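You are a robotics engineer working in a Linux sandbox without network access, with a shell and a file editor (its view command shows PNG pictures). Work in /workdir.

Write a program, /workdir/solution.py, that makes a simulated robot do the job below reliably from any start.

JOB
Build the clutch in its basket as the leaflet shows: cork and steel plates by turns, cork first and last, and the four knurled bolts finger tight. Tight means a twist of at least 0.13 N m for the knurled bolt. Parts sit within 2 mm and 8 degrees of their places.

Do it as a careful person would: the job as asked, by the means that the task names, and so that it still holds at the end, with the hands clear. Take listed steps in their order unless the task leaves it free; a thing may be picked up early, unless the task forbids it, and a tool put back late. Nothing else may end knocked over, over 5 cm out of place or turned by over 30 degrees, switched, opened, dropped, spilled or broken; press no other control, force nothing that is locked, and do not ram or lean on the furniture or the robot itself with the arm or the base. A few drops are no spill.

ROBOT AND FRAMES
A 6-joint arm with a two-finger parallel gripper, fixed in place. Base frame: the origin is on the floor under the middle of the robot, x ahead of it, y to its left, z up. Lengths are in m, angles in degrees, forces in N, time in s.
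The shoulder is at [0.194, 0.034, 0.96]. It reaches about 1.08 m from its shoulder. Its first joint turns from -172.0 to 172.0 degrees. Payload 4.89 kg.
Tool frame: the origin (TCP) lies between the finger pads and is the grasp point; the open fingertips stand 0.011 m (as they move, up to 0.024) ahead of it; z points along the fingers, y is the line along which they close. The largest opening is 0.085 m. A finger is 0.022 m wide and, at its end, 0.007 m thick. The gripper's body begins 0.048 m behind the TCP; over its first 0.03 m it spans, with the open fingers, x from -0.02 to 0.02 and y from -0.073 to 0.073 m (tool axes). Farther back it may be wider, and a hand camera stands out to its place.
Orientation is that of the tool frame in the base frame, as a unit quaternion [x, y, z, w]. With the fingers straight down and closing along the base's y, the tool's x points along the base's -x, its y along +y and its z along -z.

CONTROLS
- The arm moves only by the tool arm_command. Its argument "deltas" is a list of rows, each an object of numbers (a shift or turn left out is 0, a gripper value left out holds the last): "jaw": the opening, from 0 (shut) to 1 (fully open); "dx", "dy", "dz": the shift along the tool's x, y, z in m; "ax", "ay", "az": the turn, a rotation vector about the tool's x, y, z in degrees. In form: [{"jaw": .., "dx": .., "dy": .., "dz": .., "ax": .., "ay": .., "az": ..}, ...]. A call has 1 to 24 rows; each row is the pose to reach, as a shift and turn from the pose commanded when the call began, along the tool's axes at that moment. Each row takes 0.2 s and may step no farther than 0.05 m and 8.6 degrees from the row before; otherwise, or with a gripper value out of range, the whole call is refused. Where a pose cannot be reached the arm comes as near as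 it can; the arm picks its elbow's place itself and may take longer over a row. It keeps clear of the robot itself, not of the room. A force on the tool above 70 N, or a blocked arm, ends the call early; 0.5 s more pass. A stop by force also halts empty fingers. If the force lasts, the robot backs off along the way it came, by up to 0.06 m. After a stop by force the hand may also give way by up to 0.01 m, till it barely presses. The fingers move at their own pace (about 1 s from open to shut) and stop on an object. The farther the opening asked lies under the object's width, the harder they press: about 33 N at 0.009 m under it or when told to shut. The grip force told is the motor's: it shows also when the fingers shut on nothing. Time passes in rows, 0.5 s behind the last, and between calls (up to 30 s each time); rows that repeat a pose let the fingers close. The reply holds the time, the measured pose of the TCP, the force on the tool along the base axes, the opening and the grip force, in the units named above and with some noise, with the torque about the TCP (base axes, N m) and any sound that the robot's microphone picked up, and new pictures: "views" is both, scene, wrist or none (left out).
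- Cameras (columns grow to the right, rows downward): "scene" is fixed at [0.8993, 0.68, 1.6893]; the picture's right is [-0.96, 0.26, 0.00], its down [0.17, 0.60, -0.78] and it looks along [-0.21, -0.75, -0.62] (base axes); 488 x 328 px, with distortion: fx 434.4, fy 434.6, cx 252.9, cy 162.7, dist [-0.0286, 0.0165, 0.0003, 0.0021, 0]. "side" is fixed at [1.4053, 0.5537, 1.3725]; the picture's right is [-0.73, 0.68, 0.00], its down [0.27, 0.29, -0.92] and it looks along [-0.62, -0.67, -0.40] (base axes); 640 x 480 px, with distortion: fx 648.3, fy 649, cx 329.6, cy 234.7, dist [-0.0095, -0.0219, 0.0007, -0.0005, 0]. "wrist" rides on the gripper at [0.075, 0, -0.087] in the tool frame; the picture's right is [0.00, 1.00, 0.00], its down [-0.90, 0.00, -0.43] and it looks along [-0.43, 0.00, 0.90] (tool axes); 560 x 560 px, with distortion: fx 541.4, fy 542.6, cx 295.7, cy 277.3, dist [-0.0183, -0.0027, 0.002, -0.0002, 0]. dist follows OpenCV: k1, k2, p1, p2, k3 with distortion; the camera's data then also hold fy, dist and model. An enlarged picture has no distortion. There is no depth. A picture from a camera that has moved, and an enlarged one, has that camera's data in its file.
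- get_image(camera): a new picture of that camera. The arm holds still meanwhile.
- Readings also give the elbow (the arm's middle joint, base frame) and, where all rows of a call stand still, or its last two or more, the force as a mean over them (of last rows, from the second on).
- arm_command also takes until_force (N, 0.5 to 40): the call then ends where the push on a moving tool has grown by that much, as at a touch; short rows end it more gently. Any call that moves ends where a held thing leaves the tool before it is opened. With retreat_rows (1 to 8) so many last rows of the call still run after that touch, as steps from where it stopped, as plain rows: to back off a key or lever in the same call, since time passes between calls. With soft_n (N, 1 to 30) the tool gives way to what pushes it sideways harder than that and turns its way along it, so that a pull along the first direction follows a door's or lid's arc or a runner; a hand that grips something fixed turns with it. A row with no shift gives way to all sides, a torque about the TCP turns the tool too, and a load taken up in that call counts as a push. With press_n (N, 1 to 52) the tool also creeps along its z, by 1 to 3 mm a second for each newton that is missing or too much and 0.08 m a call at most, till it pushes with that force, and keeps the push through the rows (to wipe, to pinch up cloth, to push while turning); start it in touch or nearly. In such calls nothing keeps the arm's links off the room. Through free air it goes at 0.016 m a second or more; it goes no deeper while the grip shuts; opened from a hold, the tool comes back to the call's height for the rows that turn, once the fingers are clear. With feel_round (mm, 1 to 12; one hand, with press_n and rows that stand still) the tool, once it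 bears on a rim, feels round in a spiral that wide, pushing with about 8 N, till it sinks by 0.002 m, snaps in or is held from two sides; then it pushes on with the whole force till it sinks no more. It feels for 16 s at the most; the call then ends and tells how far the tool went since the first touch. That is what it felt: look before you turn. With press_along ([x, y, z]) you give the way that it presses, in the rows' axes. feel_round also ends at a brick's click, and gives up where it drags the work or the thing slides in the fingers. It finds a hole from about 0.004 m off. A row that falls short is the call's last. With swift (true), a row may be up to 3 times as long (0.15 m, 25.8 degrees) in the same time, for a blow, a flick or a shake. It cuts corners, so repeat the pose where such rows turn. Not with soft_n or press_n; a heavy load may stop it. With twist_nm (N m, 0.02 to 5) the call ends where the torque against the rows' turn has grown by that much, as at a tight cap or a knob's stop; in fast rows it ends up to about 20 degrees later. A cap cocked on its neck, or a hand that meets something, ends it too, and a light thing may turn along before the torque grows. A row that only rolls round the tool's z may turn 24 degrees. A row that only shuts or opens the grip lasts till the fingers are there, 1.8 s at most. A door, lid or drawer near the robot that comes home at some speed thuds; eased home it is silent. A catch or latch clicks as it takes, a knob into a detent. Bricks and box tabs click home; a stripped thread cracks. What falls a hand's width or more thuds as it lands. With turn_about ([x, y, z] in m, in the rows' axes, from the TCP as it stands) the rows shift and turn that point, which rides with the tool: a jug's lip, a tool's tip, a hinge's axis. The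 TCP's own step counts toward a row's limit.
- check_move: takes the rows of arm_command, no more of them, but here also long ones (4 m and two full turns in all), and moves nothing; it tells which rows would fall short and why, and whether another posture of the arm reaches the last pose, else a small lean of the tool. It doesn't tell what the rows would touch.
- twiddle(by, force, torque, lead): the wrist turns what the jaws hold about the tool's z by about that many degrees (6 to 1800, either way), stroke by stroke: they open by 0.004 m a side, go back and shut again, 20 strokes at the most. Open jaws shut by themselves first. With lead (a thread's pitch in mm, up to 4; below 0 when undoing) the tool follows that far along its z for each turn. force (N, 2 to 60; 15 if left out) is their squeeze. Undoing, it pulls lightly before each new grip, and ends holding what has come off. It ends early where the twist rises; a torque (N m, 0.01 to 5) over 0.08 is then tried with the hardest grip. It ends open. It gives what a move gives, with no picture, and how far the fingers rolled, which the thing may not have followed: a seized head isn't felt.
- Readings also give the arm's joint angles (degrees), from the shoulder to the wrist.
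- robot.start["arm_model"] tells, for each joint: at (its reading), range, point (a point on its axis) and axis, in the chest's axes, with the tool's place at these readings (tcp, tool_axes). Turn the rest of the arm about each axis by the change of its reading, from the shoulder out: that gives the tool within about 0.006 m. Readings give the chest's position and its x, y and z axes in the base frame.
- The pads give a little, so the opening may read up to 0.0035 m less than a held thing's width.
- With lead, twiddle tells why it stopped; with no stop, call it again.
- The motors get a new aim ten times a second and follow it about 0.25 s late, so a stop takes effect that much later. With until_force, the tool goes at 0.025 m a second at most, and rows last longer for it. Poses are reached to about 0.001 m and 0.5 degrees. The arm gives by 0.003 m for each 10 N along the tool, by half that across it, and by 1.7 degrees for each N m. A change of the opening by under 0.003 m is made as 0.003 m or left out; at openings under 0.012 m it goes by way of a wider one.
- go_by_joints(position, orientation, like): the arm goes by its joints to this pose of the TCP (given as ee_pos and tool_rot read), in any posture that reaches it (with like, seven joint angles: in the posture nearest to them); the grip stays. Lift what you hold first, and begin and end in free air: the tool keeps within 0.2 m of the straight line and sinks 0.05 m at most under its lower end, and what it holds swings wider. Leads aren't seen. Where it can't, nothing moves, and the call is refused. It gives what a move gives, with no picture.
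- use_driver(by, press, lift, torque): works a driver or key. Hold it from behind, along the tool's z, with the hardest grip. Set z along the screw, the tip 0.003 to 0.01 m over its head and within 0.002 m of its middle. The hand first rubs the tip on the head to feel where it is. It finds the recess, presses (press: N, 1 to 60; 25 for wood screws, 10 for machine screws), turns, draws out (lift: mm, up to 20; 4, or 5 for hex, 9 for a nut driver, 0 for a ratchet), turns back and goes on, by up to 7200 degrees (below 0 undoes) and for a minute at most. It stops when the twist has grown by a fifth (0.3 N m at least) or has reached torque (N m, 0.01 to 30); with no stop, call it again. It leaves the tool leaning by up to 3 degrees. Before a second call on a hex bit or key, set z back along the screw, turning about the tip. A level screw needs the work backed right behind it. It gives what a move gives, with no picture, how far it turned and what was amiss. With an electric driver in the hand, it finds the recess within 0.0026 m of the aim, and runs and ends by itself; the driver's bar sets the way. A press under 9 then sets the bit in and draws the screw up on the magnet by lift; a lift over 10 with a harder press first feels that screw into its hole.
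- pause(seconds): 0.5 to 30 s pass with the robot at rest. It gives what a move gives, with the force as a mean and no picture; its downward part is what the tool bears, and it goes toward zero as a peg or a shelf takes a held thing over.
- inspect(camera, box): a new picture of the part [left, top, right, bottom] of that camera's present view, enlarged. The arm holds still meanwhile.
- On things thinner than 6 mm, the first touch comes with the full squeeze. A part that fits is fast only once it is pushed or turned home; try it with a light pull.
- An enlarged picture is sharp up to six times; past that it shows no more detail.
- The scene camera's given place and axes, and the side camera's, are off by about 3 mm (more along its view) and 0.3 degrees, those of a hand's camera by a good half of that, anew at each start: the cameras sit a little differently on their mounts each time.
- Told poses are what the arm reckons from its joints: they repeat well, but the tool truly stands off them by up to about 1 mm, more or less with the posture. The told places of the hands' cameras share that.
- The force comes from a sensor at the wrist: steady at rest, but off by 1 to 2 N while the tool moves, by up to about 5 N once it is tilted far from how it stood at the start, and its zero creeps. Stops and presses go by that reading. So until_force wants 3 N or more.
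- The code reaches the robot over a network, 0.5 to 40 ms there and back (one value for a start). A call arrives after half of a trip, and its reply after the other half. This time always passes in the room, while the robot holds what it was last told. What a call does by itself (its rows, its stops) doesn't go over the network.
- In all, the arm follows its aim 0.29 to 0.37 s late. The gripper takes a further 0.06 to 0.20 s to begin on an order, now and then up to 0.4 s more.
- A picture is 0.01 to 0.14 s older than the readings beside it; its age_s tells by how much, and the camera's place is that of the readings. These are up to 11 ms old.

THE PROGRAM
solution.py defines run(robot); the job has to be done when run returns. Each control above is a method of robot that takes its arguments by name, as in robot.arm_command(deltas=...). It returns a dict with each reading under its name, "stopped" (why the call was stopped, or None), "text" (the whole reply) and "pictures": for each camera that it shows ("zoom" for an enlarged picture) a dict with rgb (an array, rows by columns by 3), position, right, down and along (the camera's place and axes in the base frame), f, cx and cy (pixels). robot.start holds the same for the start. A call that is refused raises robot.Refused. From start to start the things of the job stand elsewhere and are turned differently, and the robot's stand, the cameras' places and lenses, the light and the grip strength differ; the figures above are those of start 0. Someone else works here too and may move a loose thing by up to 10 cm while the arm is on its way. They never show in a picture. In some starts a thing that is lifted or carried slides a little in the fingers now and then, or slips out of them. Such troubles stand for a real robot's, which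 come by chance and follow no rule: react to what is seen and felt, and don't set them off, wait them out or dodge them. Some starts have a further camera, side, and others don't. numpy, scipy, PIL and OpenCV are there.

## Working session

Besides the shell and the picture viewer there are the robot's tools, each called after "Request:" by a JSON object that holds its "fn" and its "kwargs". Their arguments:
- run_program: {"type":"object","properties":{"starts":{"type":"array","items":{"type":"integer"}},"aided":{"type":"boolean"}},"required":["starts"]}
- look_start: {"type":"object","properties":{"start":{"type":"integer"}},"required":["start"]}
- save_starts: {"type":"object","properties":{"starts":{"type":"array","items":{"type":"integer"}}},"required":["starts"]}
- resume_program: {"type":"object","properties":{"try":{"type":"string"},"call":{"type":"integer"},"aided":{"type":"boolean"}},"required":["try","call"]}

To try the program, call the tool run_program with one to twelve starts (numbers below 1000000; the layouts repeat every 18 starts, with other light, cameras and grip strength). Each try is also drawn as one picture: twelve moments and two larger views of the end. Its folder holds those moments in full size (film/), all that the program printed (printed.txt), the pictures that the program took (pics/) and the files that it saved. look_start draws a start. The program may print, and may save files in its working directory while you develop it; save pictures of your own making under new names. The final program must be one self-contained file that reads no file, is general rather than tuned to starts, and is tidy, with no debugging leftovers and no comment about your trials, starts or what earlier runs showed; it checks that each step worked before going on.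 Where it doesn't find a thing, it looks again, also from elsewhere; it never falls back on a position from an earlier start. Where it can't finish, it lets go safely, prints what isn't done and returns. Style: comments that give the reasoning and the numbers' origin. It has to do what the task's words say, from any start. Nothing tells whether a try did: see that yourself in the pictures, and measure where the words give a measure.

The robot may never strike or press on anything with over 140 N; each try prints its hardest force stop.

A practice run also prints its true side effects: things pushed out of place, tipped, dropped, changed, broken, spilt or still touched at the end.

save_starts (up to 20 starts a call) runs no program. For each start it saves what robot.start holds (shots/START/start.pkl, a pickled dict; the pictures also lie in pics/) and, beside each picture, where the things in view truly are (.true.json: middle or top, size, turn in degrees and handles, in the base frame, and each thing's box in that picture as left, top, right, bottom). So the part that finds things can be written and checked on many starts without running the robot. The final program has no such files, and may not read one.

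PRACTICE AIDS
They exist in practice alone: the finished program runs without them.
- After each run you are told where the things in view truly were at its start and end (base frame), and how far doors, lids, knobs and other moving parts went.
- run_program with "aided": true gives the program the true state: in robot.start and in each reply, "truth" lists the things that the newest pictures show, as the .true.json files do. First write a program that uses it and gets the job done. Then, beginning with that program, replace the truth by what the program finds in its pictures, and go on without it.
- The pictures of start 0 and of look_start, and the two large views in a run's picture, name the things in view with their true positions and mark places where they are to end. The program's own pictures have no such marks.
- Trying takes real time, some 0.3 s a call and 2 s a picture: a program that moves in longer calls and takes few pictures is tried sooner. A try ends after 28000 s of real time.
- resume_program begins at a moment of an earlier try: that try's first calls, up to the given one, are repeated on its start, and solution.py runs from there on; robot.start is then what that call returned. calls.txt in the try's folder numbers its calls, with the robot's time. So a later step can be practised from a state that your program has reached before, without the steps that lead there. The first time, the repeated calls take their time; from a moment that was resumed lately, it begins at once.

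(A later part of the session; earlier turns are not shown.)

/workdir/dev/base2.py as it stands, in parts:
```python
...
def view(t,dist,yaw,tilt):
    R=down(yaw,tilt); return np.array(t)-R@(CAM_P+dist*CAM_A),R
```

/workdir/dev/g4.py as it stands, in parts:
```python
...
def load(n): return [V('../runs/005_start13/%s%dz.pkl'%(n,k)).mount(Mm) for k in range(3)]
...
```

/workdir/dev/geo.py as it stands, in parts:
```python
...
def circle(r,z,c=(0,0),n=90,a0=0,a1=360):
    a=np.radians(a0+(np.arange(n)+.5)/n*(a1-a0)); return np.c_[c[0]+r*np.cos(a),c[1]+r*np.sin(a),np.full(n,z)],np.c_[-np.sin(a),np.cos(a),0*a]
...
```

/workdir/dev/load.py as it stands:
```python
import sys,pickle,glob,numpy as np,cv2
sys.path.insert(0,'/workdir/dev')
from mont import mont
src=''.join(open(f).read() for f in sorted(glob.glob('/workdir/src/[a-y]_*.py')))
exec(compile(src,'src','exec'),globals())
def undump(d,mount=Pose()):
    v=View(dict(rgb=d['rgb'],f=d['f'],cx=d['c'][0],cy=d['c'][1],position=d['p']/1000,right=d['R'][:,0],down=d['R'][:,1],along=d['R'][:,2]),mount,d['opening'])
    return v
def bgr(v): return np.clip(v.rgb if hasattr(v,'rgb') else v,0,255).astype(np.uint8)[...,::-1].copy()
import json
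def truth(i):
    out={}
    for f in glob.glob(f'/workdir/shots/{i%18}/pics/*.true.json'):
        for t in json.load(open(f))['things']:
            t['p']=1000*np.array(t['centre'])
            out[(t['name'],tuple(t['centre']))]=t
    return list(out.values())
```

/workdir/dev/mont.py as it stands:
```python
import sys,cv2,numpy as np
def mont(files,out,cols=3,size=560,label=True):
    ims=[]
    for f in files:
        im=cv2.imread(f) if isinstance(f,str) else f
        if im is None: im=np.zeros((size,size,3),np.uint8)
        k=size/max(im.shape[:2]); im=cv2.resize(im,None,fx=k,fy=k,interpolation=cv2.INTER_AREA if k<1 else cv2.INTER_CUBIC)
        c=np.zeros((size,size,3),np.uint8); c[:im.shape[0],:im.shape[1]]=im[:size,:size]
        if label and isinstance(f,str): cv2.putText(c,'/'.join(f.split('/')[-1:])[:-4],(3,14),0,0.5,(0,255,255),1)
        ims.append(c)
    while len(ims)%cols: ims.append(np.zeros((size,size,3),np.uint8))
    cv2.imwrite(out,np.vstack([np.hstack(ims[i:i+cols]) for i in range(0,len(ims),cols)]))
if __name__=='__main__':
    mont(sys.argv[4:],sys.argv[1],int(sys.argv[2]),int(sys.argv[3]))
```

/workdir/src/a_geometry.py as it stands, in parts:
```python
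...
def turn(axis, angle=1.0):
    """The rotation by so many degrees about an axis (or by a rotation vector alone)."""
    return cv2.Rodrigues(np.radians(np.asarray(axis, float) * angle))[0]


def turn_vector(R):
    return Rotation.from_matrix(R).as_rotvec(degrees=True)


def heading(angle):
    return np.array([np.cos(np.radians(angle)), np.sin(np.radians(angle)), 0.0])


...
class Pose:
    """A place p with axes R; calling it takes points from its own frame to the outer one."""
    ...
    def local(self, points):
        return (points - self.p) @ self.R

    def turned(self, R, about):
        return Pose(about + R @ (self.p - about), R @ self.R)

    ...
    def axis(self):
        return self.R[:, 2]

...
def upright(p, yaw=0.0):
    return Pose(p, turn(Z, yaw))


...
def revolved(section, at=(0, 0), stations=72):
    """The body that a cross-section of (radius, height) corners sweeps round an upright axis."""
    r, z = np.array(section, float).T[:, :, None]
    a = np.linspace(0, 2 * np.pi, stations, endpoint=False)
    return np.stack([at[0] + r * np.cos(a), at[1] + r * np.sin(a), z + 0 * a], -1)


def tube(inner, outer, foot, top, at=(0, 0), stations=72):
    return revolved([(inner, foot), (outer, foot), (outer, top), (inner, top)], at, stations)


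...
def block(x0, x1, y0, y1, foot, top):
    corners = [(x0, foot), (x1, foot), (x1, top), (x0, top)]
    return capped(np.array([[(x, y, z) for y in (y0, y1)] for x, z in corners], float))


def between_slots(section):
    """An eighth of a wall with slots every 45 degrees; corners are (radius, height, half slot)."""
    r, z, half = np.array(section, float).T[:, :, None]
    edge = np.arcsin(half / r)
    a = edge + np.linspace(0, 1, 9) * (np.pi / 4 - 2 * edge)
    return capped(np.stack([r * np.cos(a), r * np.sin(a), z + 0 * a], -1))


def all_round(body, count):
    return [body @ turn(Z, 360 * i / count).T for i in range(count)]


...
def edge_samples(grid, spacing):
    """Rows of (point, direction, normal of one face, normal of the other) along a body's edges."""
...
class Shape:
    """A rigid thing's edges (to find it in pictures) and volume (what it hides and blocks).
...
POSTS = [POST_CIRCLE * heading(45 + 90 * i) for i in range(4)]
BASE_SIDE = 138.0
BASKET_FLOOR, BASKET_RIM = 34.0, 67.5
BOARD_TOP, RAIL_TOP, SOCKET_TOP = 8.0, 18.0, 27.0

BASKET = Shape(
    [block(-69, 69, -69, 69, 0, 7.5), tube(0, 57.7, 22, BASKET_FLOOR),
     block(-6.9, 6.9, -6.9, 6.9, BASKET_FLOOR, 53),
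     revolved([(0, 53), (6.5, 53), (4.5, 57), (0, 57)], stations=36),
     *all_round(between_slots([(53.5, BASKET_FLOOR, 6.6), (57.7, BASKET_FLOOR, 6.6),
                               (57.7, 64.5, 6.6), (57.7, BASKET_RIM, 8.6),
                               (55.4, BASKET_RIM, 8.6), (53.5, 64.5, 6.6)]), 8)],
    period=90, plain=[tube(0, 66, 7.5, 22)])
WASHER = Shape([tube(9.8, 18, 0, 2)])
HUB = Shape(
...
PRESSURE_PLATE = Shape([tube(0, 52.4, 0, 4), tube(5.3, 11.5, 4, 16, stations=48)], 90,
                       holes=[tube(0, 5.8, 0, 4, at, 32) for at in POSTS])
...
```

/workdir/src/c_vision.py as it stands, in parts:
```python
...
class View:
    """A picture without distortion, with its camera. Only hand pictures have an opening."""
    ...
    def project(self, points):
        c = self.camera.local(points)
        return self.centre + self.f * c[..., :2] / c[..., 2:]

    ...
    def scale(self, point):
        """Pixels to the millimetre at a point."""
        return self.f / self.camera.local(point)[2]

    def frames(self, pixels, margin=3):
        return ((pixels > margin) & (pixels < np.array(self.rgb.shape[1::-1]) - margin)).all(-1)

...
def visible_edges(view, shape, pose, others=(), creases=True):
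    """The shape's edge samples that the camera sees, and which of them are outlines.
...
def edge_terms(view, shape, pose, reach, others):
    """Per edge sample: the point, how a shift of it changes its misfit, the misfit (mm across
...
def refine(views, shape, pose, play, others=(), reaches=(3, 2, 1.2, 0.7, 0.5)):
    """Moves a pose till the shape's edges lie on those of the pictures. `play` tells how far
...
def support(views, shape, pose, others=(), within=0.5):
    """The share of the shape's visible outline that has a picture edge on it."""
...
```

Request:
{"fn": "run_program", "kwargs": {"starts": [6,7,11,17]}}

```text
start 6: the program ran to its end; ended at 43 s after 33 calls; force stops 0; side effects: none; picture: runs/012_start6/film.png
truly, at the start (base frame, m): thrust washer middle [0.672, -0.542, 0.759], turned -135.0 degrees; clutch hub middle [0.414, -0.407, 0.764], turned 35.0 degrees; pressure plate middle [0.315, -0.683, 0.764], turned 112.0 degrees; cork plate middle [0.66, -0.207, 0.759], turned -135.0 degrees; steel plate middle [0.313, -0.554, 0.759], turned -135.0 degrees; cork plate middle [0.554, -0.313, 0.759], turned -135.0 degrees; steel plate middle [0.207, -0.66, 0.759], turned -135.0 degrees; cork plate middle [0.762, -0.309, 0.759], turned -135.0 degrees; steel plate middle [0.415, -0.655, 0.759], turned -135.0 degrees; cork plate middle [0.656, -0.415, 0.759], turned -135.0 degrees; thrust button middle [0.641, -0.668, 0.75], turned -59.0 degrees; clutch spring middle [0.742, -0.018, 0.752], turned 119.0 degrees; clutch spring middle [0.683, -0.071, 0.752], turned -134.0 degrees; clutch spring middle [0.807, -0.414, 0.752], turned -81.0 degrees; clutch spring middle [0.866, -0.15, 0.752], turned 20.0 degrees; knurled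 bolt middle [0.093, -0.649, 0.749], turned 168.0 degrees
truly, at the end (base frame, m): thrust washer middle [0.672, -0.542, 0.759], turned -135.0 degrees; clutch hub middle [0.414, -0.407, 0.764], turned 35.0 degrees; pressure plate middle [0.315, -0.683, 0.764], turned 112.0 degrees; cork plate middle [0.66, -0.207, 0.759], turned -135.0 degrees; steel plate middle [0.313, -0.554, 0.759], turned -135.0 degrees; cork plate middle [0.554, -0.313, 0.759], turned -135.0 degrees; steel plate middle [0.207, -0.66, 0.759], turned -135.0 degrees; cork plate middle [0.762, -0.309, 0.759], turned -135.0 degrees; steel plate middle [0.415, -0.655, 0.759], turned -135.0 degrees; cork plate middle [0.656, -0.415, 0.759], turned -135.0 degrees; thrust button middle [0.641, -0.668, 0.75], turned -59.0 degrees; clutch spring middle [0.742, -0.018, 0.752], turned 119.0 degrees; clutch spring middle [0.683, -0.071, 0.752], turned -134.0 degrees; clutch spring middle [0.807, -0.414, 0.752], turned -81.0 degrees; clutch spring middle [0.866, -0.15, 0.752], turned 20.0 degrees; knurled bolt middle [0.093, -0.649, 0.749], turned 168.0 degrees
cal [ 526.51604954 -527.3557581   739.67461639] 134.85728283634364 [0.49926716 1.79067964 0.49221662] [ 0.09098735 -0.04655734  0.04894405] [0.72, 0.72, 0.7, 0.64, 0.7, 0.77, 0.76] 0.5597774982452393

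start 7: the program ran to its end; ended at 42 s after 33 calls; force stops 0; side effects: none; picture: runs/012_start7/film.png
truly, at the start (base frame, m): thrust washer middle [0.634, -0.523, 0.759], turned -143.0 degrees; clutch hub middle [0.436, -0.36, 0.764], turned -69.0 degrees; pressure plate middle [0.337, -0.7, 0.763], turned -15.0 degrees; cork plate middle [0.66, -0.136, 0.759], turned -135.0 degrees; steel plate middle [0.304, -0.472, 0.759], turned -135.0 degrees; cork plate middle [0.554, -0.242, 0.759], turned -135.0 degrees; steel plate middle [0.198, -0.578, 0.759], turned -135.0 degrees; cork plate middle [0.762, -0.238, 0.759], turned -135.0 degrees; steel plate middle [0.406, -0.573, 0.759], turned -135.0 degrees; cork plate middle [0.656, -0.344, 0.759], turned -135.0 degrees; thrust button middle [0.331, -0.398, 0.75], turned 148.0 degrees; clutch spring middle [0.73, 0.053, 0.752], turned 54.0 degrees; clutch spring middle [0.858, -0.279, 0.752], turned -68.0 degrees; clutch spring middle [0.728, -0.033, 0.76], turned -74.0 degrees; clutch spring middle [0.895, -0.118, 0.752], turned -30.0 degrees; knurled bolt middle [0.058, -0.656, 0.749], turned -37.0 degrees
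truly, at the end (base frame, m): thrust washer middle [0.634, -0.523, 0.759], turned -143.0 degrees; clutch hub middle [0.436, -0.36, 0.764], turned -69.0 degrees; pressure plate middle [0.337, -0.7, 0.763], turned -15.0 degrees; cork plate middle [0.66, -0.136, 0.759], turned -135.0 degrees; steel plate middle [0.304, -0.472, 0.759], turned -135.0 degrees; cork plate middle [0.554, -0.242, 0.759], turned -135.0 degrees; steel plate middle [0.198, -0.578, 0.759], turned -135.0 degrees; cork plate middle [0.762, -0.238, 0.759], turned -135.0 degrees; steel plate middle [0.406, -0.573, 0.759], turned -135.0 degrees; cork plate middle [0.656, -0.344, 0.759], turned -135.0 degrees; thrust button middle [0.331, -0.398, 0.75], turned 148.0 degrees; clutch spring middle [0.73, 0.053, 0.752], turned 54.0 degrees; clutch spring middle [0.858, -0.279, 0.752], turned -68.0 degrees; clutch spring middle [0.728, -0.033, 0.76], turned -74.0 degrees; clutch spring middle [0.895, -0.118, 0.752], turned -30.0 degrees; knurled bolt middle [0.058, -0.656, 0.749], turned -37.0 degrees
cal [ 526.23604508 -456.94560981  740.56813798] 134.7197204858576 [0.30207919 1.24264462 5.89013478] [ 0.01312577  0.05112461 -0.01384585] [0.53, 0.63, 0.67, 0.6, 0.67, 0.71, 0.67] 0.5235857963562012

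start 11: the program ran to its end; ended at 43 s after 33 calls; force stops 0; side effects: none; picture: runs/012_start11/film.png
truly, at the start (base frame, m): thrust washer middle [0.665, -0.474, 0.759], turned -135.0 degrees; clutch hub middle [0.401, -0.31, 0.764], turned -99.0 degrees; pressure plate middle [0.297, -0.595, 0.764], turned 144.0 degrees; cork plate middle [0.66, -0.136, 0.759], turned -135.0 degrees; steel plate middle [0.296, -0.46, 0.759], turned -136.0 degrees; cork plate middle [0.554, -0.243, 0.759], turned -135.0 degrees; steel plate middle [0.188, -0.564, 0.759], turned -136.0 degrees; cork plate middle [0.762, -0.238, 0.759], turned -135.0 degrees; steel plate middle [0.396, -0.564, 0.759], turned -136.0 degrees; cork plate middle [0.655, -0.344, 0.759], turned -135.0 degrees; thrust button middle [0.708, -0.525, 0.75], turned -15.0 degrees; clutch spring middle [0.495, -0.178, 0.752], turned 55.0 degrees; clutch spring middle [0.894, -0.194, 0.752], turned 138.0 degrees; clutch spring middle [0.75, 0.004, 0.752], turned 83.0 degrees; clutch spring middle [0.673, -0.007, 0.752], turned -19.0 degrees; knurled bolt middle [0.066, -0.656, 0.749], turned 141.0 degrees
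truly, at the end (base frame, m): thrust washer middle [0.665, -0.474, 0.759], turned -135.0 degrees; clutch hub middle [0.401, -0.31, 0.764], turned -99.0 degrees; pressure plate middle [0.297, -0.595, 0.764], turned 144.0 degrees; cork plate middle [0.66, -0.136, 0.759], turned -135.0 degrees; steel plate middle [0.296, -0.46, 0.759], turned -136.0 degrees; cork plate middle [0.554, -0.243, 0.759], turned -135.0 degrees; steel plate middle [0.188, -0.564, 0.759], turned -136.0 degrees; cork plate middle [0.762, -0.238, 0.759], turned -135.0 degrees; steel plate middle [0.396, -0.564, 0.759], turned -136.0 degrees; cork plate middle [0.655, -0.344, 0.759], turned -135.0 degrees; thrust button middle [0.708, -0.525, 0.75], turned -15.0 degrees; clutch spring middle [0.495, -0.178, 0.752], turned 55.0 degrees; clutch spring middle [0.894, -0.194, 0.752], turned 138.0 degrees; clutch spring middle [0.75, 0.004, 0.752], turned 83.0 degrees; clutch spring middle [0.673, -0.007, 0.752], turned -19.0 degrees; knurled bolt middle [0.066, -0.656, 0.749], turned 141.0 degrees
cal [ 526.70947801 -455.06875108  739.74548199] 135.04310686208447 [0.10688702 2.0907447  6.40709535] [ 0.05982505 -0.09624531 -0.20962895] [0.65, 0.68, 0.74, 0.64, 0.71, 0.66, 0.7] 0.5042531490325928

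start 17: the program ran to its end; ended at 44 s after 33 calls; force stops 0; side effects: none; picture: runs/012_start17/film.png
truly, at the start (base frame, m): thrust washer middle [0.747, -0.392, 0.759], turned -131.0 degrees; clutch hub middle [0.459, -0.255, 0.764], turned -46.0 degrees; pressure plate middle [0.418, -0.638, 0.758], turned 78.0 degrees; cork plate middle [0.73, -0.066, 0.759], turned -135.0 degrees; steel plate middle [0.386, -0.392, 0.759], turned -140.0 degrees; cork plate middle [0.624, -0.172, 0.759], turned -135.0 degrees; steel plate middle [0.27, -0.488, 0.759], turned -140.0 degrees; cork plate middle [0.832, -0.167, 0.759], turned -135.0 degrees; steel plate middle [0.477, -0.503, 0.759], turned -140.0 degrees; cork plate middle [0.726, -0.274, 0.759], turned -135.0 degrees; thrust button middle [0.316, -0.389, 0.758], turned 97.0 degrees; clutch spring middle [0.762, 0.073, 0.752], turned -38.0 degrees; clutch spring middle [0.958, -0.26, 0.752], turned 139.0 degrees; clutch spring middle [1.026, -0.214, 0.752], turned -173.0 degrees; clutch spring middle [0.593, -0.084, 0.752], turned -26.0 degrees; knurled bolt middle [0.154, -0.609, 0.757], turned -131.0 degrees
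truly, at the end (base frame, m): thrust washer middle [0.747, -0.392, 0.759], turned -131.0 degrees; clutch hub middle [0.459, -0.255, 0.764], turned -46.0 degrees; pressure plate middle [0.418, -0.638, 0.758], turned 78.0 degrees; cork plate middle [0.73, -0.066, 0.759], turned -135.0 degrees; steel plate middle [0.386, -0.392, 0.759], turned -140.0 degrees; cork plate middle [0.624, -0.172, 0.759], turned -135.0 degrees; steel plate middle [0.27, -0.488, 0.759], turned -140.0 degrees; cork plate middle [0.832, -0.167, 0.759], turned -135.0 degrees; steel plate middle [0.477, -0.503, 0.759], turned -140.0 degrees; cork plate middle [0.726, -0.274, 0.759], turned -135.0 degrees; thrust button middle [0.316, -0.389, 0.758], turned 97.0 degrees; clutch spring middle [0.762, 0.073, 0.752], turned -38.0 degrees; clutch spring middle [0.958, -0.26, 0.752], turned 139.0 degrees; clutch spring middle [1.026, -0.214, 0.752], turned -173.0 degrees; clutch spring middle [0.593, -0.084, 0.752], turned -26.0 degrees; knurled bolt middle [0.154, -0.609, 0.757], turned -131.0 degrees
cal [ 597.43856033 -384.31245672  739.90408011] 135.12371128159143 [-0.67390015  1.13314747  2.37100553] [ 0.08553641  0.22457348 -0.00682463] [0.67, 0.71, 0.69, 0.6, 0.69, 0.73, 0.71] 0.49160218238830566
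```

```bash
cd /workdir && cat >> dev/load.py <<'E'
def survey(i):
    f=sorted(glob.glob(f'/workdir/runs/01[012]_start{i}/survey.pkl'))[-1]
    d=pickle.load(open(f,'rb')); m=Pose(*d['mount'])
    return dict(first=undump(d['first'],m),cal=[undump(v,m) for v in d['cal']],survey=[undump(v,m) for v in d['survey']],basket=Pose(*d['basket']),mount=m)
def overlay(view,items,k=2,colour=(255,0,255),creases=True):
    im=cv2.resize(bgr(view),None,fx=k,fy=k,interpolation=cv2.INTER_CUBIC)
    for it in items:
        e,_=visible_edges(view,it[0],it[1],it[2] if len(it)>2 else (),creases)
        if len(e):
            for p in view.project(it[1](e[:,0])):
                cv2.circle(im,tuple(int(round(c*16)) for c in (p+0.5)*k-0.5),16,colour,-1,cv2.LINE_AA,4)
    return im
E
cat > /tmp/t.py <<'E'
exec(open('/workdir/dev/load.py').read())
d=survey(9)
cv2.imwrite('pics/m1.png',np.hstack([overlay(d['cal'][k],[(BASKET,d['basket'])],k=1.7) for k in (0,3)]))
E
python3 /tmp/t.py
```

```text
(no output)
```

View /workdir/pics/m1.png

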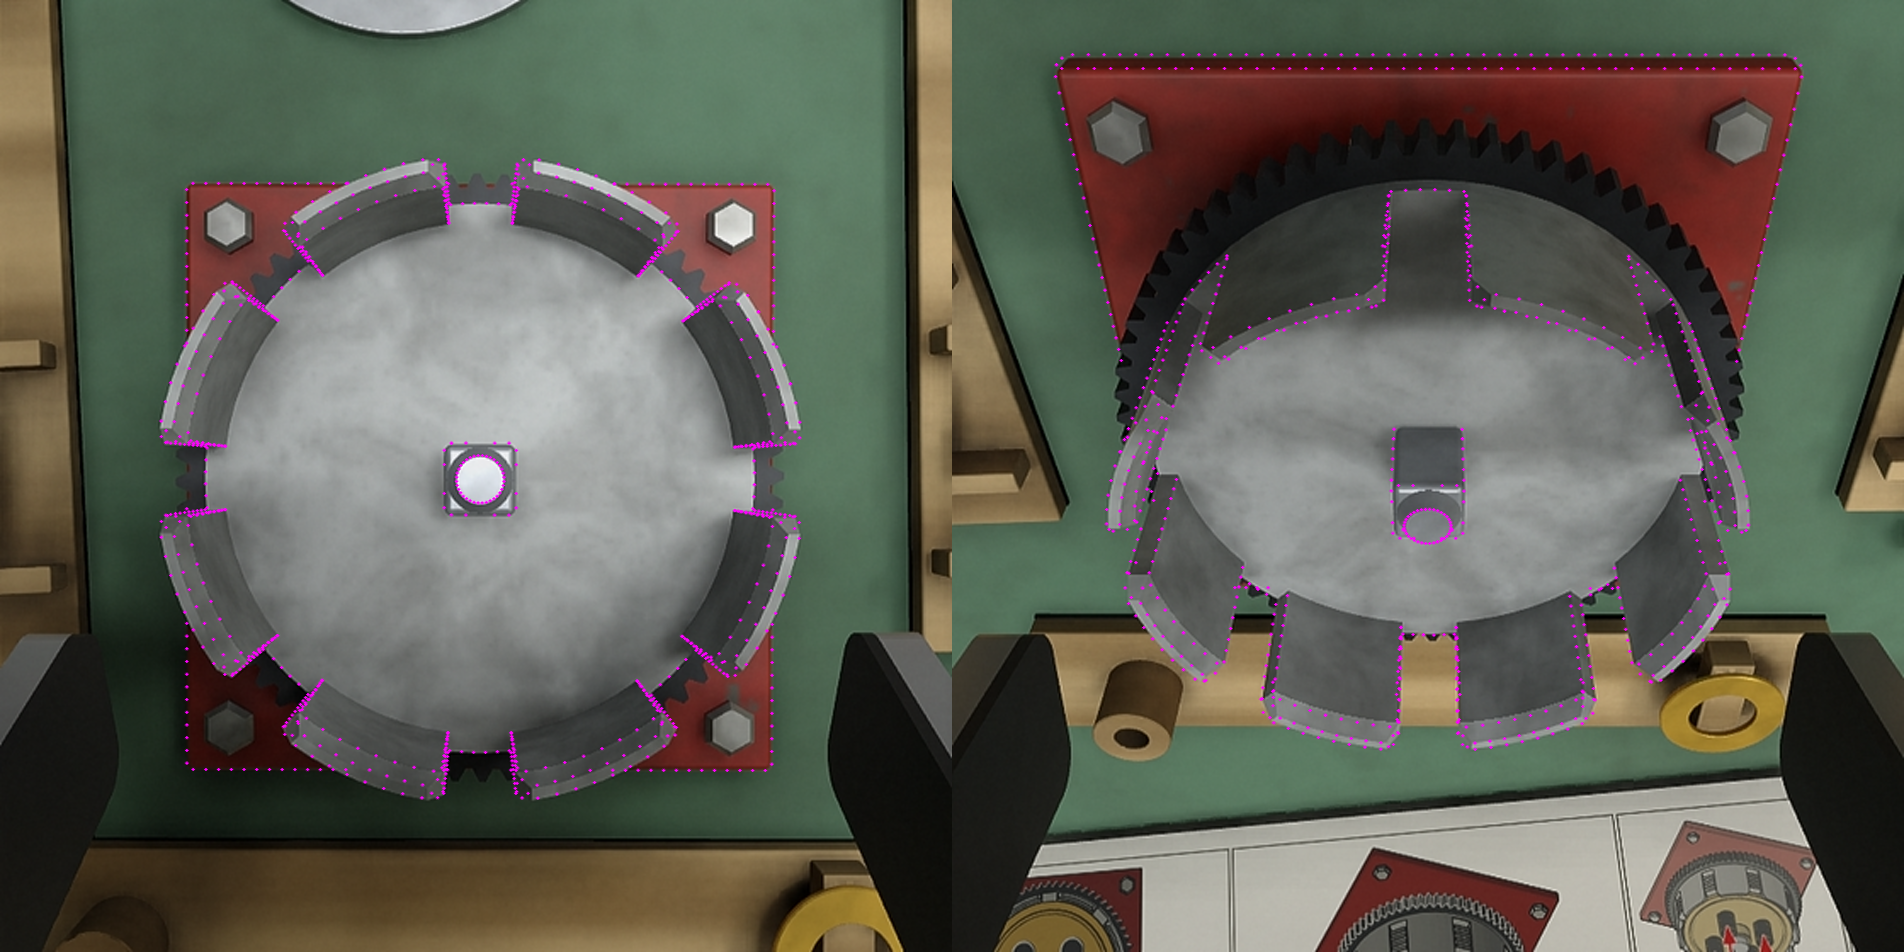

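```bash
cd /workdir && cat > dev/fit.py <<'E'
exec(open('/workdir/dev/load.py').read())
from scipy.spatial import cKDTree
def edge_derivs(build,P,shape):
    """d(edge point)/d(param) for each edge sample of shape"""
    spacing=float(np.clip(shape.radius/25,0.8,3.0))
    def pts(P): return np.concatenate([edge_samples(b,spacing)[:,0] for b in build(P,True)])
    p0=pts(P); D=[]
    for k in P:
        Q=dict(P); Q[k]+=1e-4; p=pts(Q)
        if len(p)!=len(p0): Q[k]-=2e-4; p=pts(Q); D.append((p0-p)/1e-4)
        else: D.append((p-p0)/1e-4)
    return cKDTree(p0),np.stack(D,-1)
def joint_fit(build,P,sets,play,mount_play=None,reaches=(1.2,0.7,0.5,0.5,0.4),sig=1.0,fixed=()):
    """sets: dicts views, pose, mount, others"""
    P=dict(P); K=list(P); n=len(K); P0=np.array([P[k] for k in K])
    for s in sets: s['moved']=np.zeros(12)
    for reach in reaches:
        shape=build(P,False); tree,D=edge_derivs(build,P,shape)
        Hs=np.diag([1e6 if k in fixed else 1/sig**2 for k in K]); gs=-Hs@(np.array([P[k] for k in K])-P0); keep=[]; res=[]
        for s in sets:
            l,h,t,y=s.get('play',play); mp=mount_play or (1e-3,)*6
            S=np.diag(1/np.array([l,l,h,t,t,y,*mp])**2)
            H=np.zeros((12+n,12+n)); g=np.zeros(12+n); H[:12,:12]=S; g[:12]=-S@s['moved']; pose=s['pose']
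            for v in s['views']:
                points,slope,misfit,w=edge_terms(v,shape,pose,max(reach,0.8/v.scale(pose.p)),s.get('others',()))
                if not len(points): continue
                w=w*min(1,v.scale(pose.p)/2.5)**2
                _,idx=tree.query(pose.local(points)); eye=v.camera
                Jp=np.einsum('ni,nik->nk',slope@pose.R,D[idx])
                J=np.hstack([slope,np.radians(np.cross(points-pose.p,slope)),-slope@eye.R,-np.radians(np.cross(points-eye.p,slope))@eye.R,Jp])
                Jw=J.T*w/0.6**2; H+=Jw@J; g+=Jw@misfit; res.append((np.sum(w*misfit**2),w.sum(),len(w)))
            A=np.linalg.inv(H[:12,:12]); B=H[:12,12:]
            Hs=Hs+H[12:,12:]-B.T@A@B; gs=gs+g[12:]-B.T@A@g[:12]; keep.append((A,B,g[:12]))
        dp=np.linalg.solve(Hs,gs)
        for k,d in zip(K,dp): P[k]+=d
        for s,(A,B,g) in zip(sets,keep):
            st=A@(g-B@dp); s['moved']+=st
            s['pose']=s['pose'].turned(turn(st[3:6]),s['pose'].p)+st[:3]
            if mount_play:
                s['mount']=s['mount']@Pose(st[6:9],turn(st[9:]))
                for v in s['views']: v.camera=v.told@s['mount']
        r=np.sum(res,0); print(reach,'rms %.3f w %.2f'%(np.sqrt(r[0]/r[1]),r[1]/r[2]),{k:round(float(v),2) for k,v in P.items()},flush=True)
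    print('sd',dict(zip(K,np.sqrt(np.diag(np.linalg.inv(Hs))).round(2).tolist())))
    return P
E
cat > dev/f_basket.py <<'E'
exec(open('/workdir/dev/fit.py').read())
def build(P,raw):
    g=type('P',(),P)
    B=[block(-g.b,g.b,-g.b,g.b,g.b0,g.bh),tube(0,g.ro,22,g.fl),block(-g.s,g.s,-g.s,g.s,g.fl,g.sh),
       revolved([(0,g.sh),(g.c0,g.sh),(g.c1,g.ch),(0,g.ch)],stations=36),
       *all_round(between_slots([(g.ri,g.fl,g.sl),(g.ro,g.fl,g.sl),(g.ro,g.k,g.sl),(g.ro,g.rim,g.sl2),(g.rt,g.rim,g.sl2),(g.ri,g.k,g.sl)]),8)]
    return B if raw else Shape(B,90,plain=[tube(0,66,7.5,22)])
P=dict(b=69,b0=0,bh=7.5,ro=57.7,fl=34,s=6.9,sh=53,c0=6.5,c1=4.5,ch=57,ri=53.5,sl=6.6,k=64.5,rim=67.5,sl2=8.6,rt=55.4)
sets=[]
for i in range(18):
    d=survey(i); b=d['basket']
    sets.append(dict(views=d['cal']+[d['first']]+[v for v in d['survey'] if v.frames(v.project(b.p[None]),-50)[0]],pose=upright([*b.p[:2],740],b.yaw),mount=d['mount']))
P=joint_fit(build,P,sets,(20,0.4,0.05,3),(2,2,4,.2,.2,.2),reaches=(1.2,1.2,0.7,0.7,0.5,0.5,0.5,.5))
for s in sets: print(s['pose'].p.round(2),round(s['pose'].yaw,2),s['mount'].p.round(2),turn_vector(s['mount'].R).round(2))
print(np.mean([s['mount'].p for s in sets],0),np.std([s['mount'].p for s in sets],0),np.mean([turn_vector(s['mount'].R) for s in sets],0))
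E
time python3 dev/f_basket.py
```

```text
1.2 rms 0.295 w 0.34 {'b': 69.15, 'b0': 1.11, 'bh': 7.05, 'ro': 57.88, 'fl': 33.75, 's': 6.84, 'sh': 52.9, 'c0': 6.69, 'c1': 4.49, 'ch': 56.85, 'ri': 53.84, 'sl': 6.55, 'k': 63.28, 'rim': 67.36, 'sl2': 8.85, 'rt': 55.72}
1.2 rms 0.245 w 0.38 {'b': 69.29, 'b0': 1.16, 'bh': 6.97, 'ro': 58.05, 'fl': 33.67, 's': 6.83, 'sh': 52.9, 'c0': 6.5, 'c1': 4.49, 'ch': 56.82, 'ri': 54.04, 'sl': 6.55, 'k': 62.93, 'rim': 67.34, 'sl2': 9.12, 'rt': 55.91}
0.7 rms 0.185 w 0.33 {'b': 69.39, 'b0': 0.94, 'bh': 6.97, 'ro': 58.17, 'fl': 33.63, 's': 6.85, 'sh': 52.84, 'c0': 6.66, 'c1': 4.49, 'ch': 56.82, 'ri': 54.16, 'sl': 6.57, 'k': 62.93, 'rim': 67.35, 'sl2': 9.27, 'rt': 56.03}
0.7 rms 0.180 w 0.34 {'b': 69.49, 'b0': 0.67, 'bh': 7.0, 'ro': 58.28, 'fl': 33.61, 's': 6.86, 'sh': 52.87, 'c0': 6.59, 'c1': 4.5, 'ch': 56.83, 'ri': 54.26, 'sl': 6.58, 'k': 62.95, 'rim': 67.38, 'sl2': 9.34, 'rt': 56.14}
0.5 rms 0.164 w 0.30 {'b': 69.56, 'b0': 0.38, 'bh': 7.05, 'ro': 58.38, 'fl': 33.59, 's': 6.88, 'sh': 52.9, 'c0': 6.63, 'c1': 4.51, 'ch': 56.84, 'ri': 54.35, 'sl': 6.6, 'k': 62.99, 'rim': 67.41, 'sl2': 9.38, 'rt': 56.24}
0.5 rms 0.160 w 0.31 {'b': 69.62, 'b0': 0.12, 'bh': 7.11, 'ro': 58.46, 'fl': 33.58, 's': 6.88, 'sh': 52.93, 'c0': 6.64, 'c1': 4.51, 'ch': 56.85, 'ri': 54.42, 'sl': 6.61, 'k': 63.02, 'rim': 67.44, 'sl2': 9.4, 'rt': 56.32}
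0.5 rms 0.158 w 0.31 {'b': 69.66, 'b0': -0.06, 'bh': 7.16, 'ro': 58.51, 'fl': 33.58, 's': 6.89, 'sh': 52.96, 'c0': 6.62, 'c1': 4.51, 'ch': 56.87, 'ri': 54.47, 'sl': 6.62, 'k': 63.04, 'rim': 67.46, 'sl2': 9.41, 'rt': 56.37}
0.5 rms 0.157 w 0.31 {'b': 69.68, 'b0': -0.18, 'bh': 7.2, 'ro': 58.55, 'fl': 33.58, 's': 6.89, 'sh': 52.98, 'c0': 6.63, 'c1': 4.51, 'ch': 56.88, 'ri': 54.51, 'sl': 6.63, 'k': 63.05, 'rim': 67.48, 'sl2': 9.42, 'rt': 56.4}
sd {'b': 0.01, 'b0': 0.11, 'bh': 0.1, 'ro': 0.01, 'fl': 0.1, 's': 0.02, 'sh': 0.12, 'c0': 0.21, 'c1': 0.01, 'ch': 0.1, 'ri': 0.01, 'sl': 0.0, 'k': 0.1, 'rim': 0.09, 'sl2': 0.02, 'rt': 0.01}
[ 598.36 -524.96  739.23] 135.02 [ 0.3   0.08 -2.06] [-0.12 -0.23 -0.13]
[ 526.87 -597.29  740.21] 134.96 [ 0.97 -0.02  1.4 ] [-0.1   0.12 -0.  ]
[ 491.76 -561.04  739.95] 134.98 [ 1.16 -2.01 -1.59] [-0.01 -0.07 -0.07]
[ 597.35 -527.31  740.1 ] 135.01 [ 0.27  0.97 -0.88] [-0.19  0.11  0.17]
[562.95 349.04 739.57] -135.01 [-0.18 -0.16 -2.33] [ 0.08 -0.03  0.05]
[ 527.52 -456.32  739.89] 135.0 [ 0.31 -0.19  0.1 ] [ 0.05 -0.06  0.26]
[ 526.55 -527.38  740.02] 134.97 [ 0.49  0.9  -2.43] [-0.15 -0.04 -0.06]
[ 526.22 -456.96  740.81] 134.98 [0.06 0.7  3.06] [-0.12  0.12 -0.29]
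[ 527.5  -455.67  740.25] 134.96 [ 1.14 -0.2   0.99] [-0.28  0.14 -0.06]
[ 597.54 -386.25  739.56] 135.01 [ 0.41 -0.51 -0.96] [-0.18  0.04  0.12]
[ 597.92 -527.13  740.1 ] 135.0 [-0.9   1.08  2.62] [-0.26  0.01 -0.08]
[ 526.75 -455.09  740.17] 135.05 [0.1  1.46 3.42] [-0.12 -0.09 -0.22]
[ 562.06 -563.15  740.31] 134.94 [-1.59 -0.6   0.65] [0.07 0.11 0.04]
[ 456.55 -455.32  740.08] 135.0 [-1.12  0.44 -1.53] [-0.15  0.11  0.14]
[ 492.41 -421.58  739.63] 134.97 [ 0.67  0.51 -2.3 ] [ 0.1  -0.16  0.14]
[ 456.06 -527.35  739.77] 134.97 [-1.06  0.84 -1.4 ] [-0.15  0.02  0.14]
[ 561.89 -563.01  739.75] 135.01 [-1.91 -1.83 -3.03] [ 0.17  0.19 -0.06]
[ 597.49 -384.29  740.19] 135.07 [-0.88  0.34 -0.45] [-0.12  0.28  0.04]
[-0.09768716  0.09947371 -0.37236761] [0.90439257 0.90473932 1.93712681] [-0.08278759  0.03145972  0.00646337]
real	0m17.036s
user	0m16.675s
sys	0m0.356s
```

```bash
cd /workdir && python3 - <<'E'
s=open('/workdir/src/a_geometry.py').read()
a=s.index('BASKET = Shape('); b=s.index('WASHER = Shape')
s=s[:a]+'''BASKET = Shape(
    [block(-69.7, 69.7, -69.7, 69.7, 0, 7.3), tube(0, 58.55, 22, BASKET_FLOOR),
     block(-6.9, 6.9, -6.9, 6.9, BASKET_FLOOR, 53),
     revolved([(0, 53), (6.6, 53), (4.5, 56.9), (0, 56.9)], stations=36),
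     *all_round(between_slots([(54.5, BASKET_FLOOR, 6.63), (58.55, BASKET_FLOOR, 6.63),
                               (58.55, 63, 6.63), (58.55, BASKET_RIM, 9.4),
                               (56.4, BASKET_RIM, 9.4), (54.5, 63, 6.63)]), 8)],
    period=90, plain=[tube(0, 67, 7.3, 22)])
'''+s[b:]
s=s.replace('BASE_SIDE = 138.0','BASE_SIDE = 139.4').replace('34.0, 67.5','33.6, 67.5')
open('/workdir/src/a_geometry.py','w').write(s)
E
cat >> dev/load.py <<'E'
M13=Pose([-1.12,0.44,-1.53],turn([-0.15,0.11,0.14]))
def close13(name):
    out=[]
    for f in sorted(glob.glob(f'/workdir/runs/005_start13/{name}[012]z.pkl')):
        p=pickle.load(open(f,'rb'))['pic']; out.append(View(p,M13,85.0))
    return out
E
cat > /tmp/t.py <<'E'
exec(open('/workdir/dev/load.py').read())
ims=[]
for n in ('button','washer','spring','bolt','holder'):
    V=close13(n); print(n,len(V),[round(v.f) for v in V]); ims+= [bgr(v) for v in V]
mont(ims,'pics/m1.png',5,400)
E
python3 /tmp/t.py
```

```text
button 3 [2681, 2681, 2679]
washer 3 [1917, 1917, 1922]
spring 3 [1342, 1343, 1344]
bolt 3 [2689, 2689, 2681]
holder 3 [666, 667, 667]
```

View /workdir/pics/m1.png

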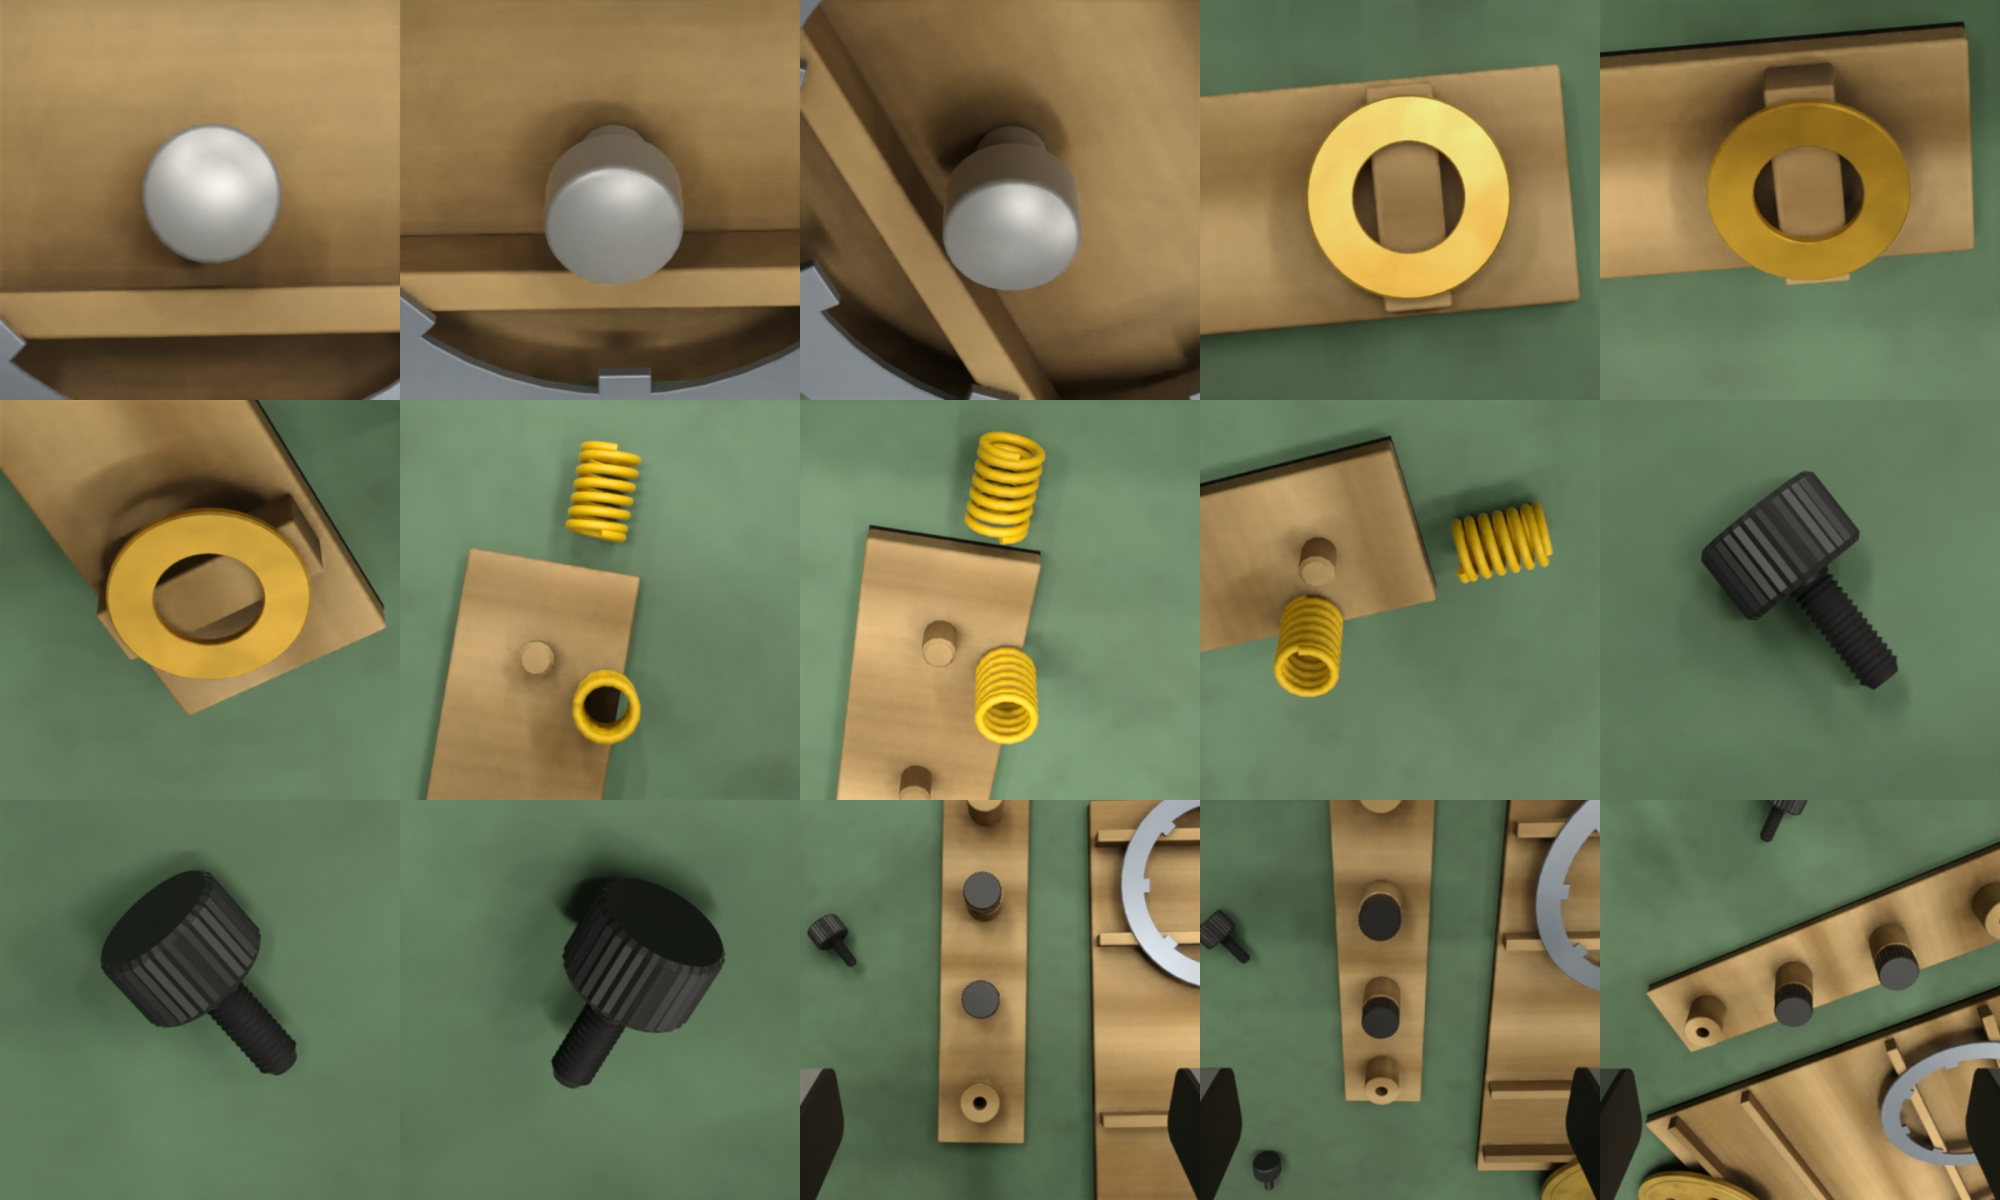

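```bash
cd /workdir && cat > dev/f_parts.py <<'E'
exec(open('/workdir/dev/fit.py').read())
G=lambda P:type('P',(),P)
def mk(B,raw,period=0,**k): return B if raw else Shape(B,period,**k)
def cork(P,raw):
    g=G(P); return mk([tube(g.ri,g.ro,0,g.h),*all_round(block(52,g.rt,-g.w,g.w,0,g.h),8)],raw,45)
def steel(P,raw):
    g=G(P); return mk([tube(g.ri,g.ro,0,g.h),*all_round(block(g.rt,42.6,-g.w,g.w,0,g.h),8)],raw,45)
def hub(P,raw):
    g=G(P)
    return mk([tube(g.di,g.ro,0,g.f),tube(g.di,g.dm,g.f,g.dh),revolved([(10.3,g.f),(g.rb,g.f),(g.rb,g.hb),(10.3,g.hb)],stations=48),
      *all_round(between_slots([(g.dm,g.f,g.sl),(g.do,g.f,g.sl),(g.do,g.k,g.sl),(g.dt,g.dh,g.sl2),(g.dm,g.dh,g.sl2)]),8),
      *[revolved([(g.pi,g.f),(g.po,g.f),(g.po,g.pk),(g.pt,g.ph),(g.pi,g.ph)],g.R*heading(45+90*i),24) for i in range(4)]],raw,90,plain=[tube(10.3,g.di,0,g.f)])
def press(P,raw):
    g=G(P); B=[tube(0,g.ro,0,g.h),tube(g.bi,g.bo,g.h,g.bh,stations=48)]; Hh=[tube(0,g.hr,0,g.h,g.R*heading(45+90*i),32) for i in range(4)]
    return B+Hh if raw else Shape(B,90,holes=Hh)
def washer(P,raw):
    g=G(P); return mk([tube(g.ri,g.ro,0,g.h)],raw)
def button(P,raw):
    g=G(P); return mk([tube(0,g.rs,0,g.hs,stations=36),revolved([(0,g.hs),(g.rh,g.hs),(g.rh,g.h),(0,g.h)],stations=48)],raw)
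def bolt(P,raw):
    g=G(P); return mk([revolved([(0,0),(g.r0,0),(g.rs,g.h0),(g.rs,g.hs),(0,g.hs)],stations=24),tube(0,g.rh,g.hs,g.h,stations=48)],raw)
def spring(P,raw):
    g=G(P); return mk([tube(g.ri,g.ro,0,g.h,stations=48)],raw)
def from_truth(t,shape):
    return upright(t['p']-shape.middle,t['yaw'])
if __name__=='__main__':
  which=sys.argv[1:]
  ims=[]
  def go(name,build,P,pose,play,fixed=(),**k):
    V=close13(name); s=dict(views=V,pose=pose); 
    s['pose']=refine(V,build(P,False),pose,play)
    P=joint_fit(build,P,[s],play,reaches=(1.2,1.2,.7,.7,.5,.4,.3,.3),fixed=fixed,**k)
    print(name,s['pose'].p.round(2),round(s['pose'].yaw,2),s['pose'].axis.round(3))
    ims.extend(overlay(v,[(build(P,False),s['pose'])],k=1.15) for v in V)
  if 'cork' in which: go('cork',cork,dict(ri=41.4,ro=52.5,h=3,rt=58.4,w=5.75),upright([483.3,-242,758],45.2),(3,2,1,3))
  if 'steel' in which: go('steel',steel,dict(ri=41.4,ro=52.5,h=2,rt=38,w=3.4),upright([232.3,-453.6,758],46),(3,2,1,3))
  if 'hub' in which: go('hub',hub,dict(di=32.7,ro=52.4,f=4,dm=37,dh=25,rb=13.9,hb=16,sl=4.3,do=40.7,k=22,dt=38.7,sl2=6.3,pi=3,po=5.1,pk=47,pt=4.5,ph=48,R=25.5),upright([363.3,-348,740],74.84),(3,1,.2,3))
  if 'washer' in which: go('washer',washer,dict(ri=9.8,ro=18,h=2),upright([659.3,-414.5,758]),(3,2,1,3))
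  if 'button' in which: go('button',button,dict(rs=4.5,hs=10,rh=8.5,h=20),upright([343.5,-561.6,748]),(3,.5,1,3))
  if 'press' in which:
    t=[t for t in truth(13) if t['name']=='pressure plate'][0]; print(t)
    V=close13('press'); best=max((refine(V,PRESSURE_PLATE,Pose(t['p']-8*(R:=turn(heading(a),t['tilt']))[:,2],R@turn(Z,t['yaw'])),(3,3,3,5)) for a in range(0,360,30)),key=lambda p:support(V,PRESSURE_PLATE,p))
    go('press',press,dict(ro=52.4,h=4,bi=5.3,bo=11.5,bh=16,hr=5.8,R=25.5),best,(3,3,3,3))
  mont(ims,'pics/m1.png',3,644)
E
python3 dev/f_parts.py cork steel hub washer button press | grep -v -E "^(1.2|0.7|0.5|0.4) "
```

```text
0.3 rms 0.117 w 0.38 {'ri': 41.78, 'ro': 52.97, 'h': 0.61, 'rt': 58.83, 'w': 5.86}
0.3 rms 0.115 w 0.38 {'ri': 41.78, 'ro': 52.97, 'h': 0.63, 'rt': 58.83, 'w': 5.86}
sd {'ri': 0.05, 'ro': 0.06, 'h': 0.2, 'rt': 0.09, 'w': 0.08}
cork [ 483.25 -241.95  759.62] 45.03 [-0.006  0.004  1.   ]
0.3 rms 0.097 w 0.39 {'ri': 41.31, 'ro': 52.25, 'h': 0.17, 'rt': 38.21, 'w': 3.47}
0.3 rms 0.096 w 0.39 {'ri': 41.31, 'ro': 52.25, 'h': 0.18, 'rt': 38.21, 'w': 3.47}
sd {'ri': 0.04, 'ro': 0.05, 'h': 0.16, 'rt': 0.09, 'w': 0.1}
steel [ 232.82 -452.72  759.23] 45.9 [-0.002 -0.001  1.   ]
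0.3 rms 0.127 w 0.29 {'di': 33.02, 'ro': 52.32, 'f': 4.08, 'dm': 36.55, 'dh': 24.41, 'rb': 14.22, 'hb': 15.98, 'sl': 4.22, 'do': 40.37, 'k': 20.99, 'dt': 38.87, 'sl2': 6.18, 'pi': 3.08, 'po': 4.86, 'pk': 46.88, 'pt': 4.64, 'ph': 48.47, 'R': 25.99}
0.3 rms 0.124 w 0.29 {'di': 33.01, 'ro': 52.34, 'f': 4.03, 'dm': 36.54, 'dh': 24.44, 'rb': 14.22, 'hb': 15.96, 'sl': 4.21, 'do': 40.36, 'k': 21.09, 'dt': 38.87, 'sl2': 6.18, 'pi': 3.08, 'po': 4.86, 'pk': 46.84, 'pt': 4.63, 'ph': 48.48, 'R': 25.99}
sd {'di': 0.13, 'ro': 0.06, 'f': 0.41, 'dm': 0.13, 'dh': 0.47, 'rb': 0.09, 'hb': 0.45, 'sl': 0.08, 'do': 0.12, 'k': 0.68, 'dt': 0.13, 'sl2': 0.25, 'pi': 0.05, 'po': 0.04, 'pk': 0.78, 'pt': 0.07, 'ph': 0.35, 'R': 0.05}
hub [ 363.81 -347.48  739.33] 74.83 [-0.002  0.002  1.   ]
0.3 rms 0.098 w 0.43 {'ri': 9.93, 'ro': 17.73, 'h': 1.79}
0.3 rms 0.094 w 0.44 {'ri': 9.94, 'ro': 17.71, 'h': 1.82}
sd {'ri': 0.06, 'ro': 0.05, 'h': 0.23}
washer [ 659.49 -414.54  757.61] -0.18 [ 0.01 -0.01  1.  ]Traceback (most recent call last):
  File "/workdir/dev/f_parts.py", line 39, in <module>
    if 'button' in which: go('button',button,dict(rs=4.5,hs=10,rh=8.5,h=20),upright([343.5,-561.6,748]),(3,.5,1,3))
                          ~~^^^^^^^^^^^^^^^^^^^^^^^^^^^^^^^^^^^^^^^^^^^^^^^^^^^^^^^^^^^^^^^^^^^^^^^^^^^^^^^^^^^^^^^
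  File "/workdir/dev/f_parts.py", line 32, in go
    P=joint_fit(build,P,[s],play,reaches=(1.2,1.2,.7,.7,.5,.4,.3,.3),fixed=fixed,**k)
  File "<string>", line 18, in joint_fit
  File "<string>", line 10, in edge_derivs
ValueError: operands could not be broadcast together with shapes (1176,3) (1224,3) 
```

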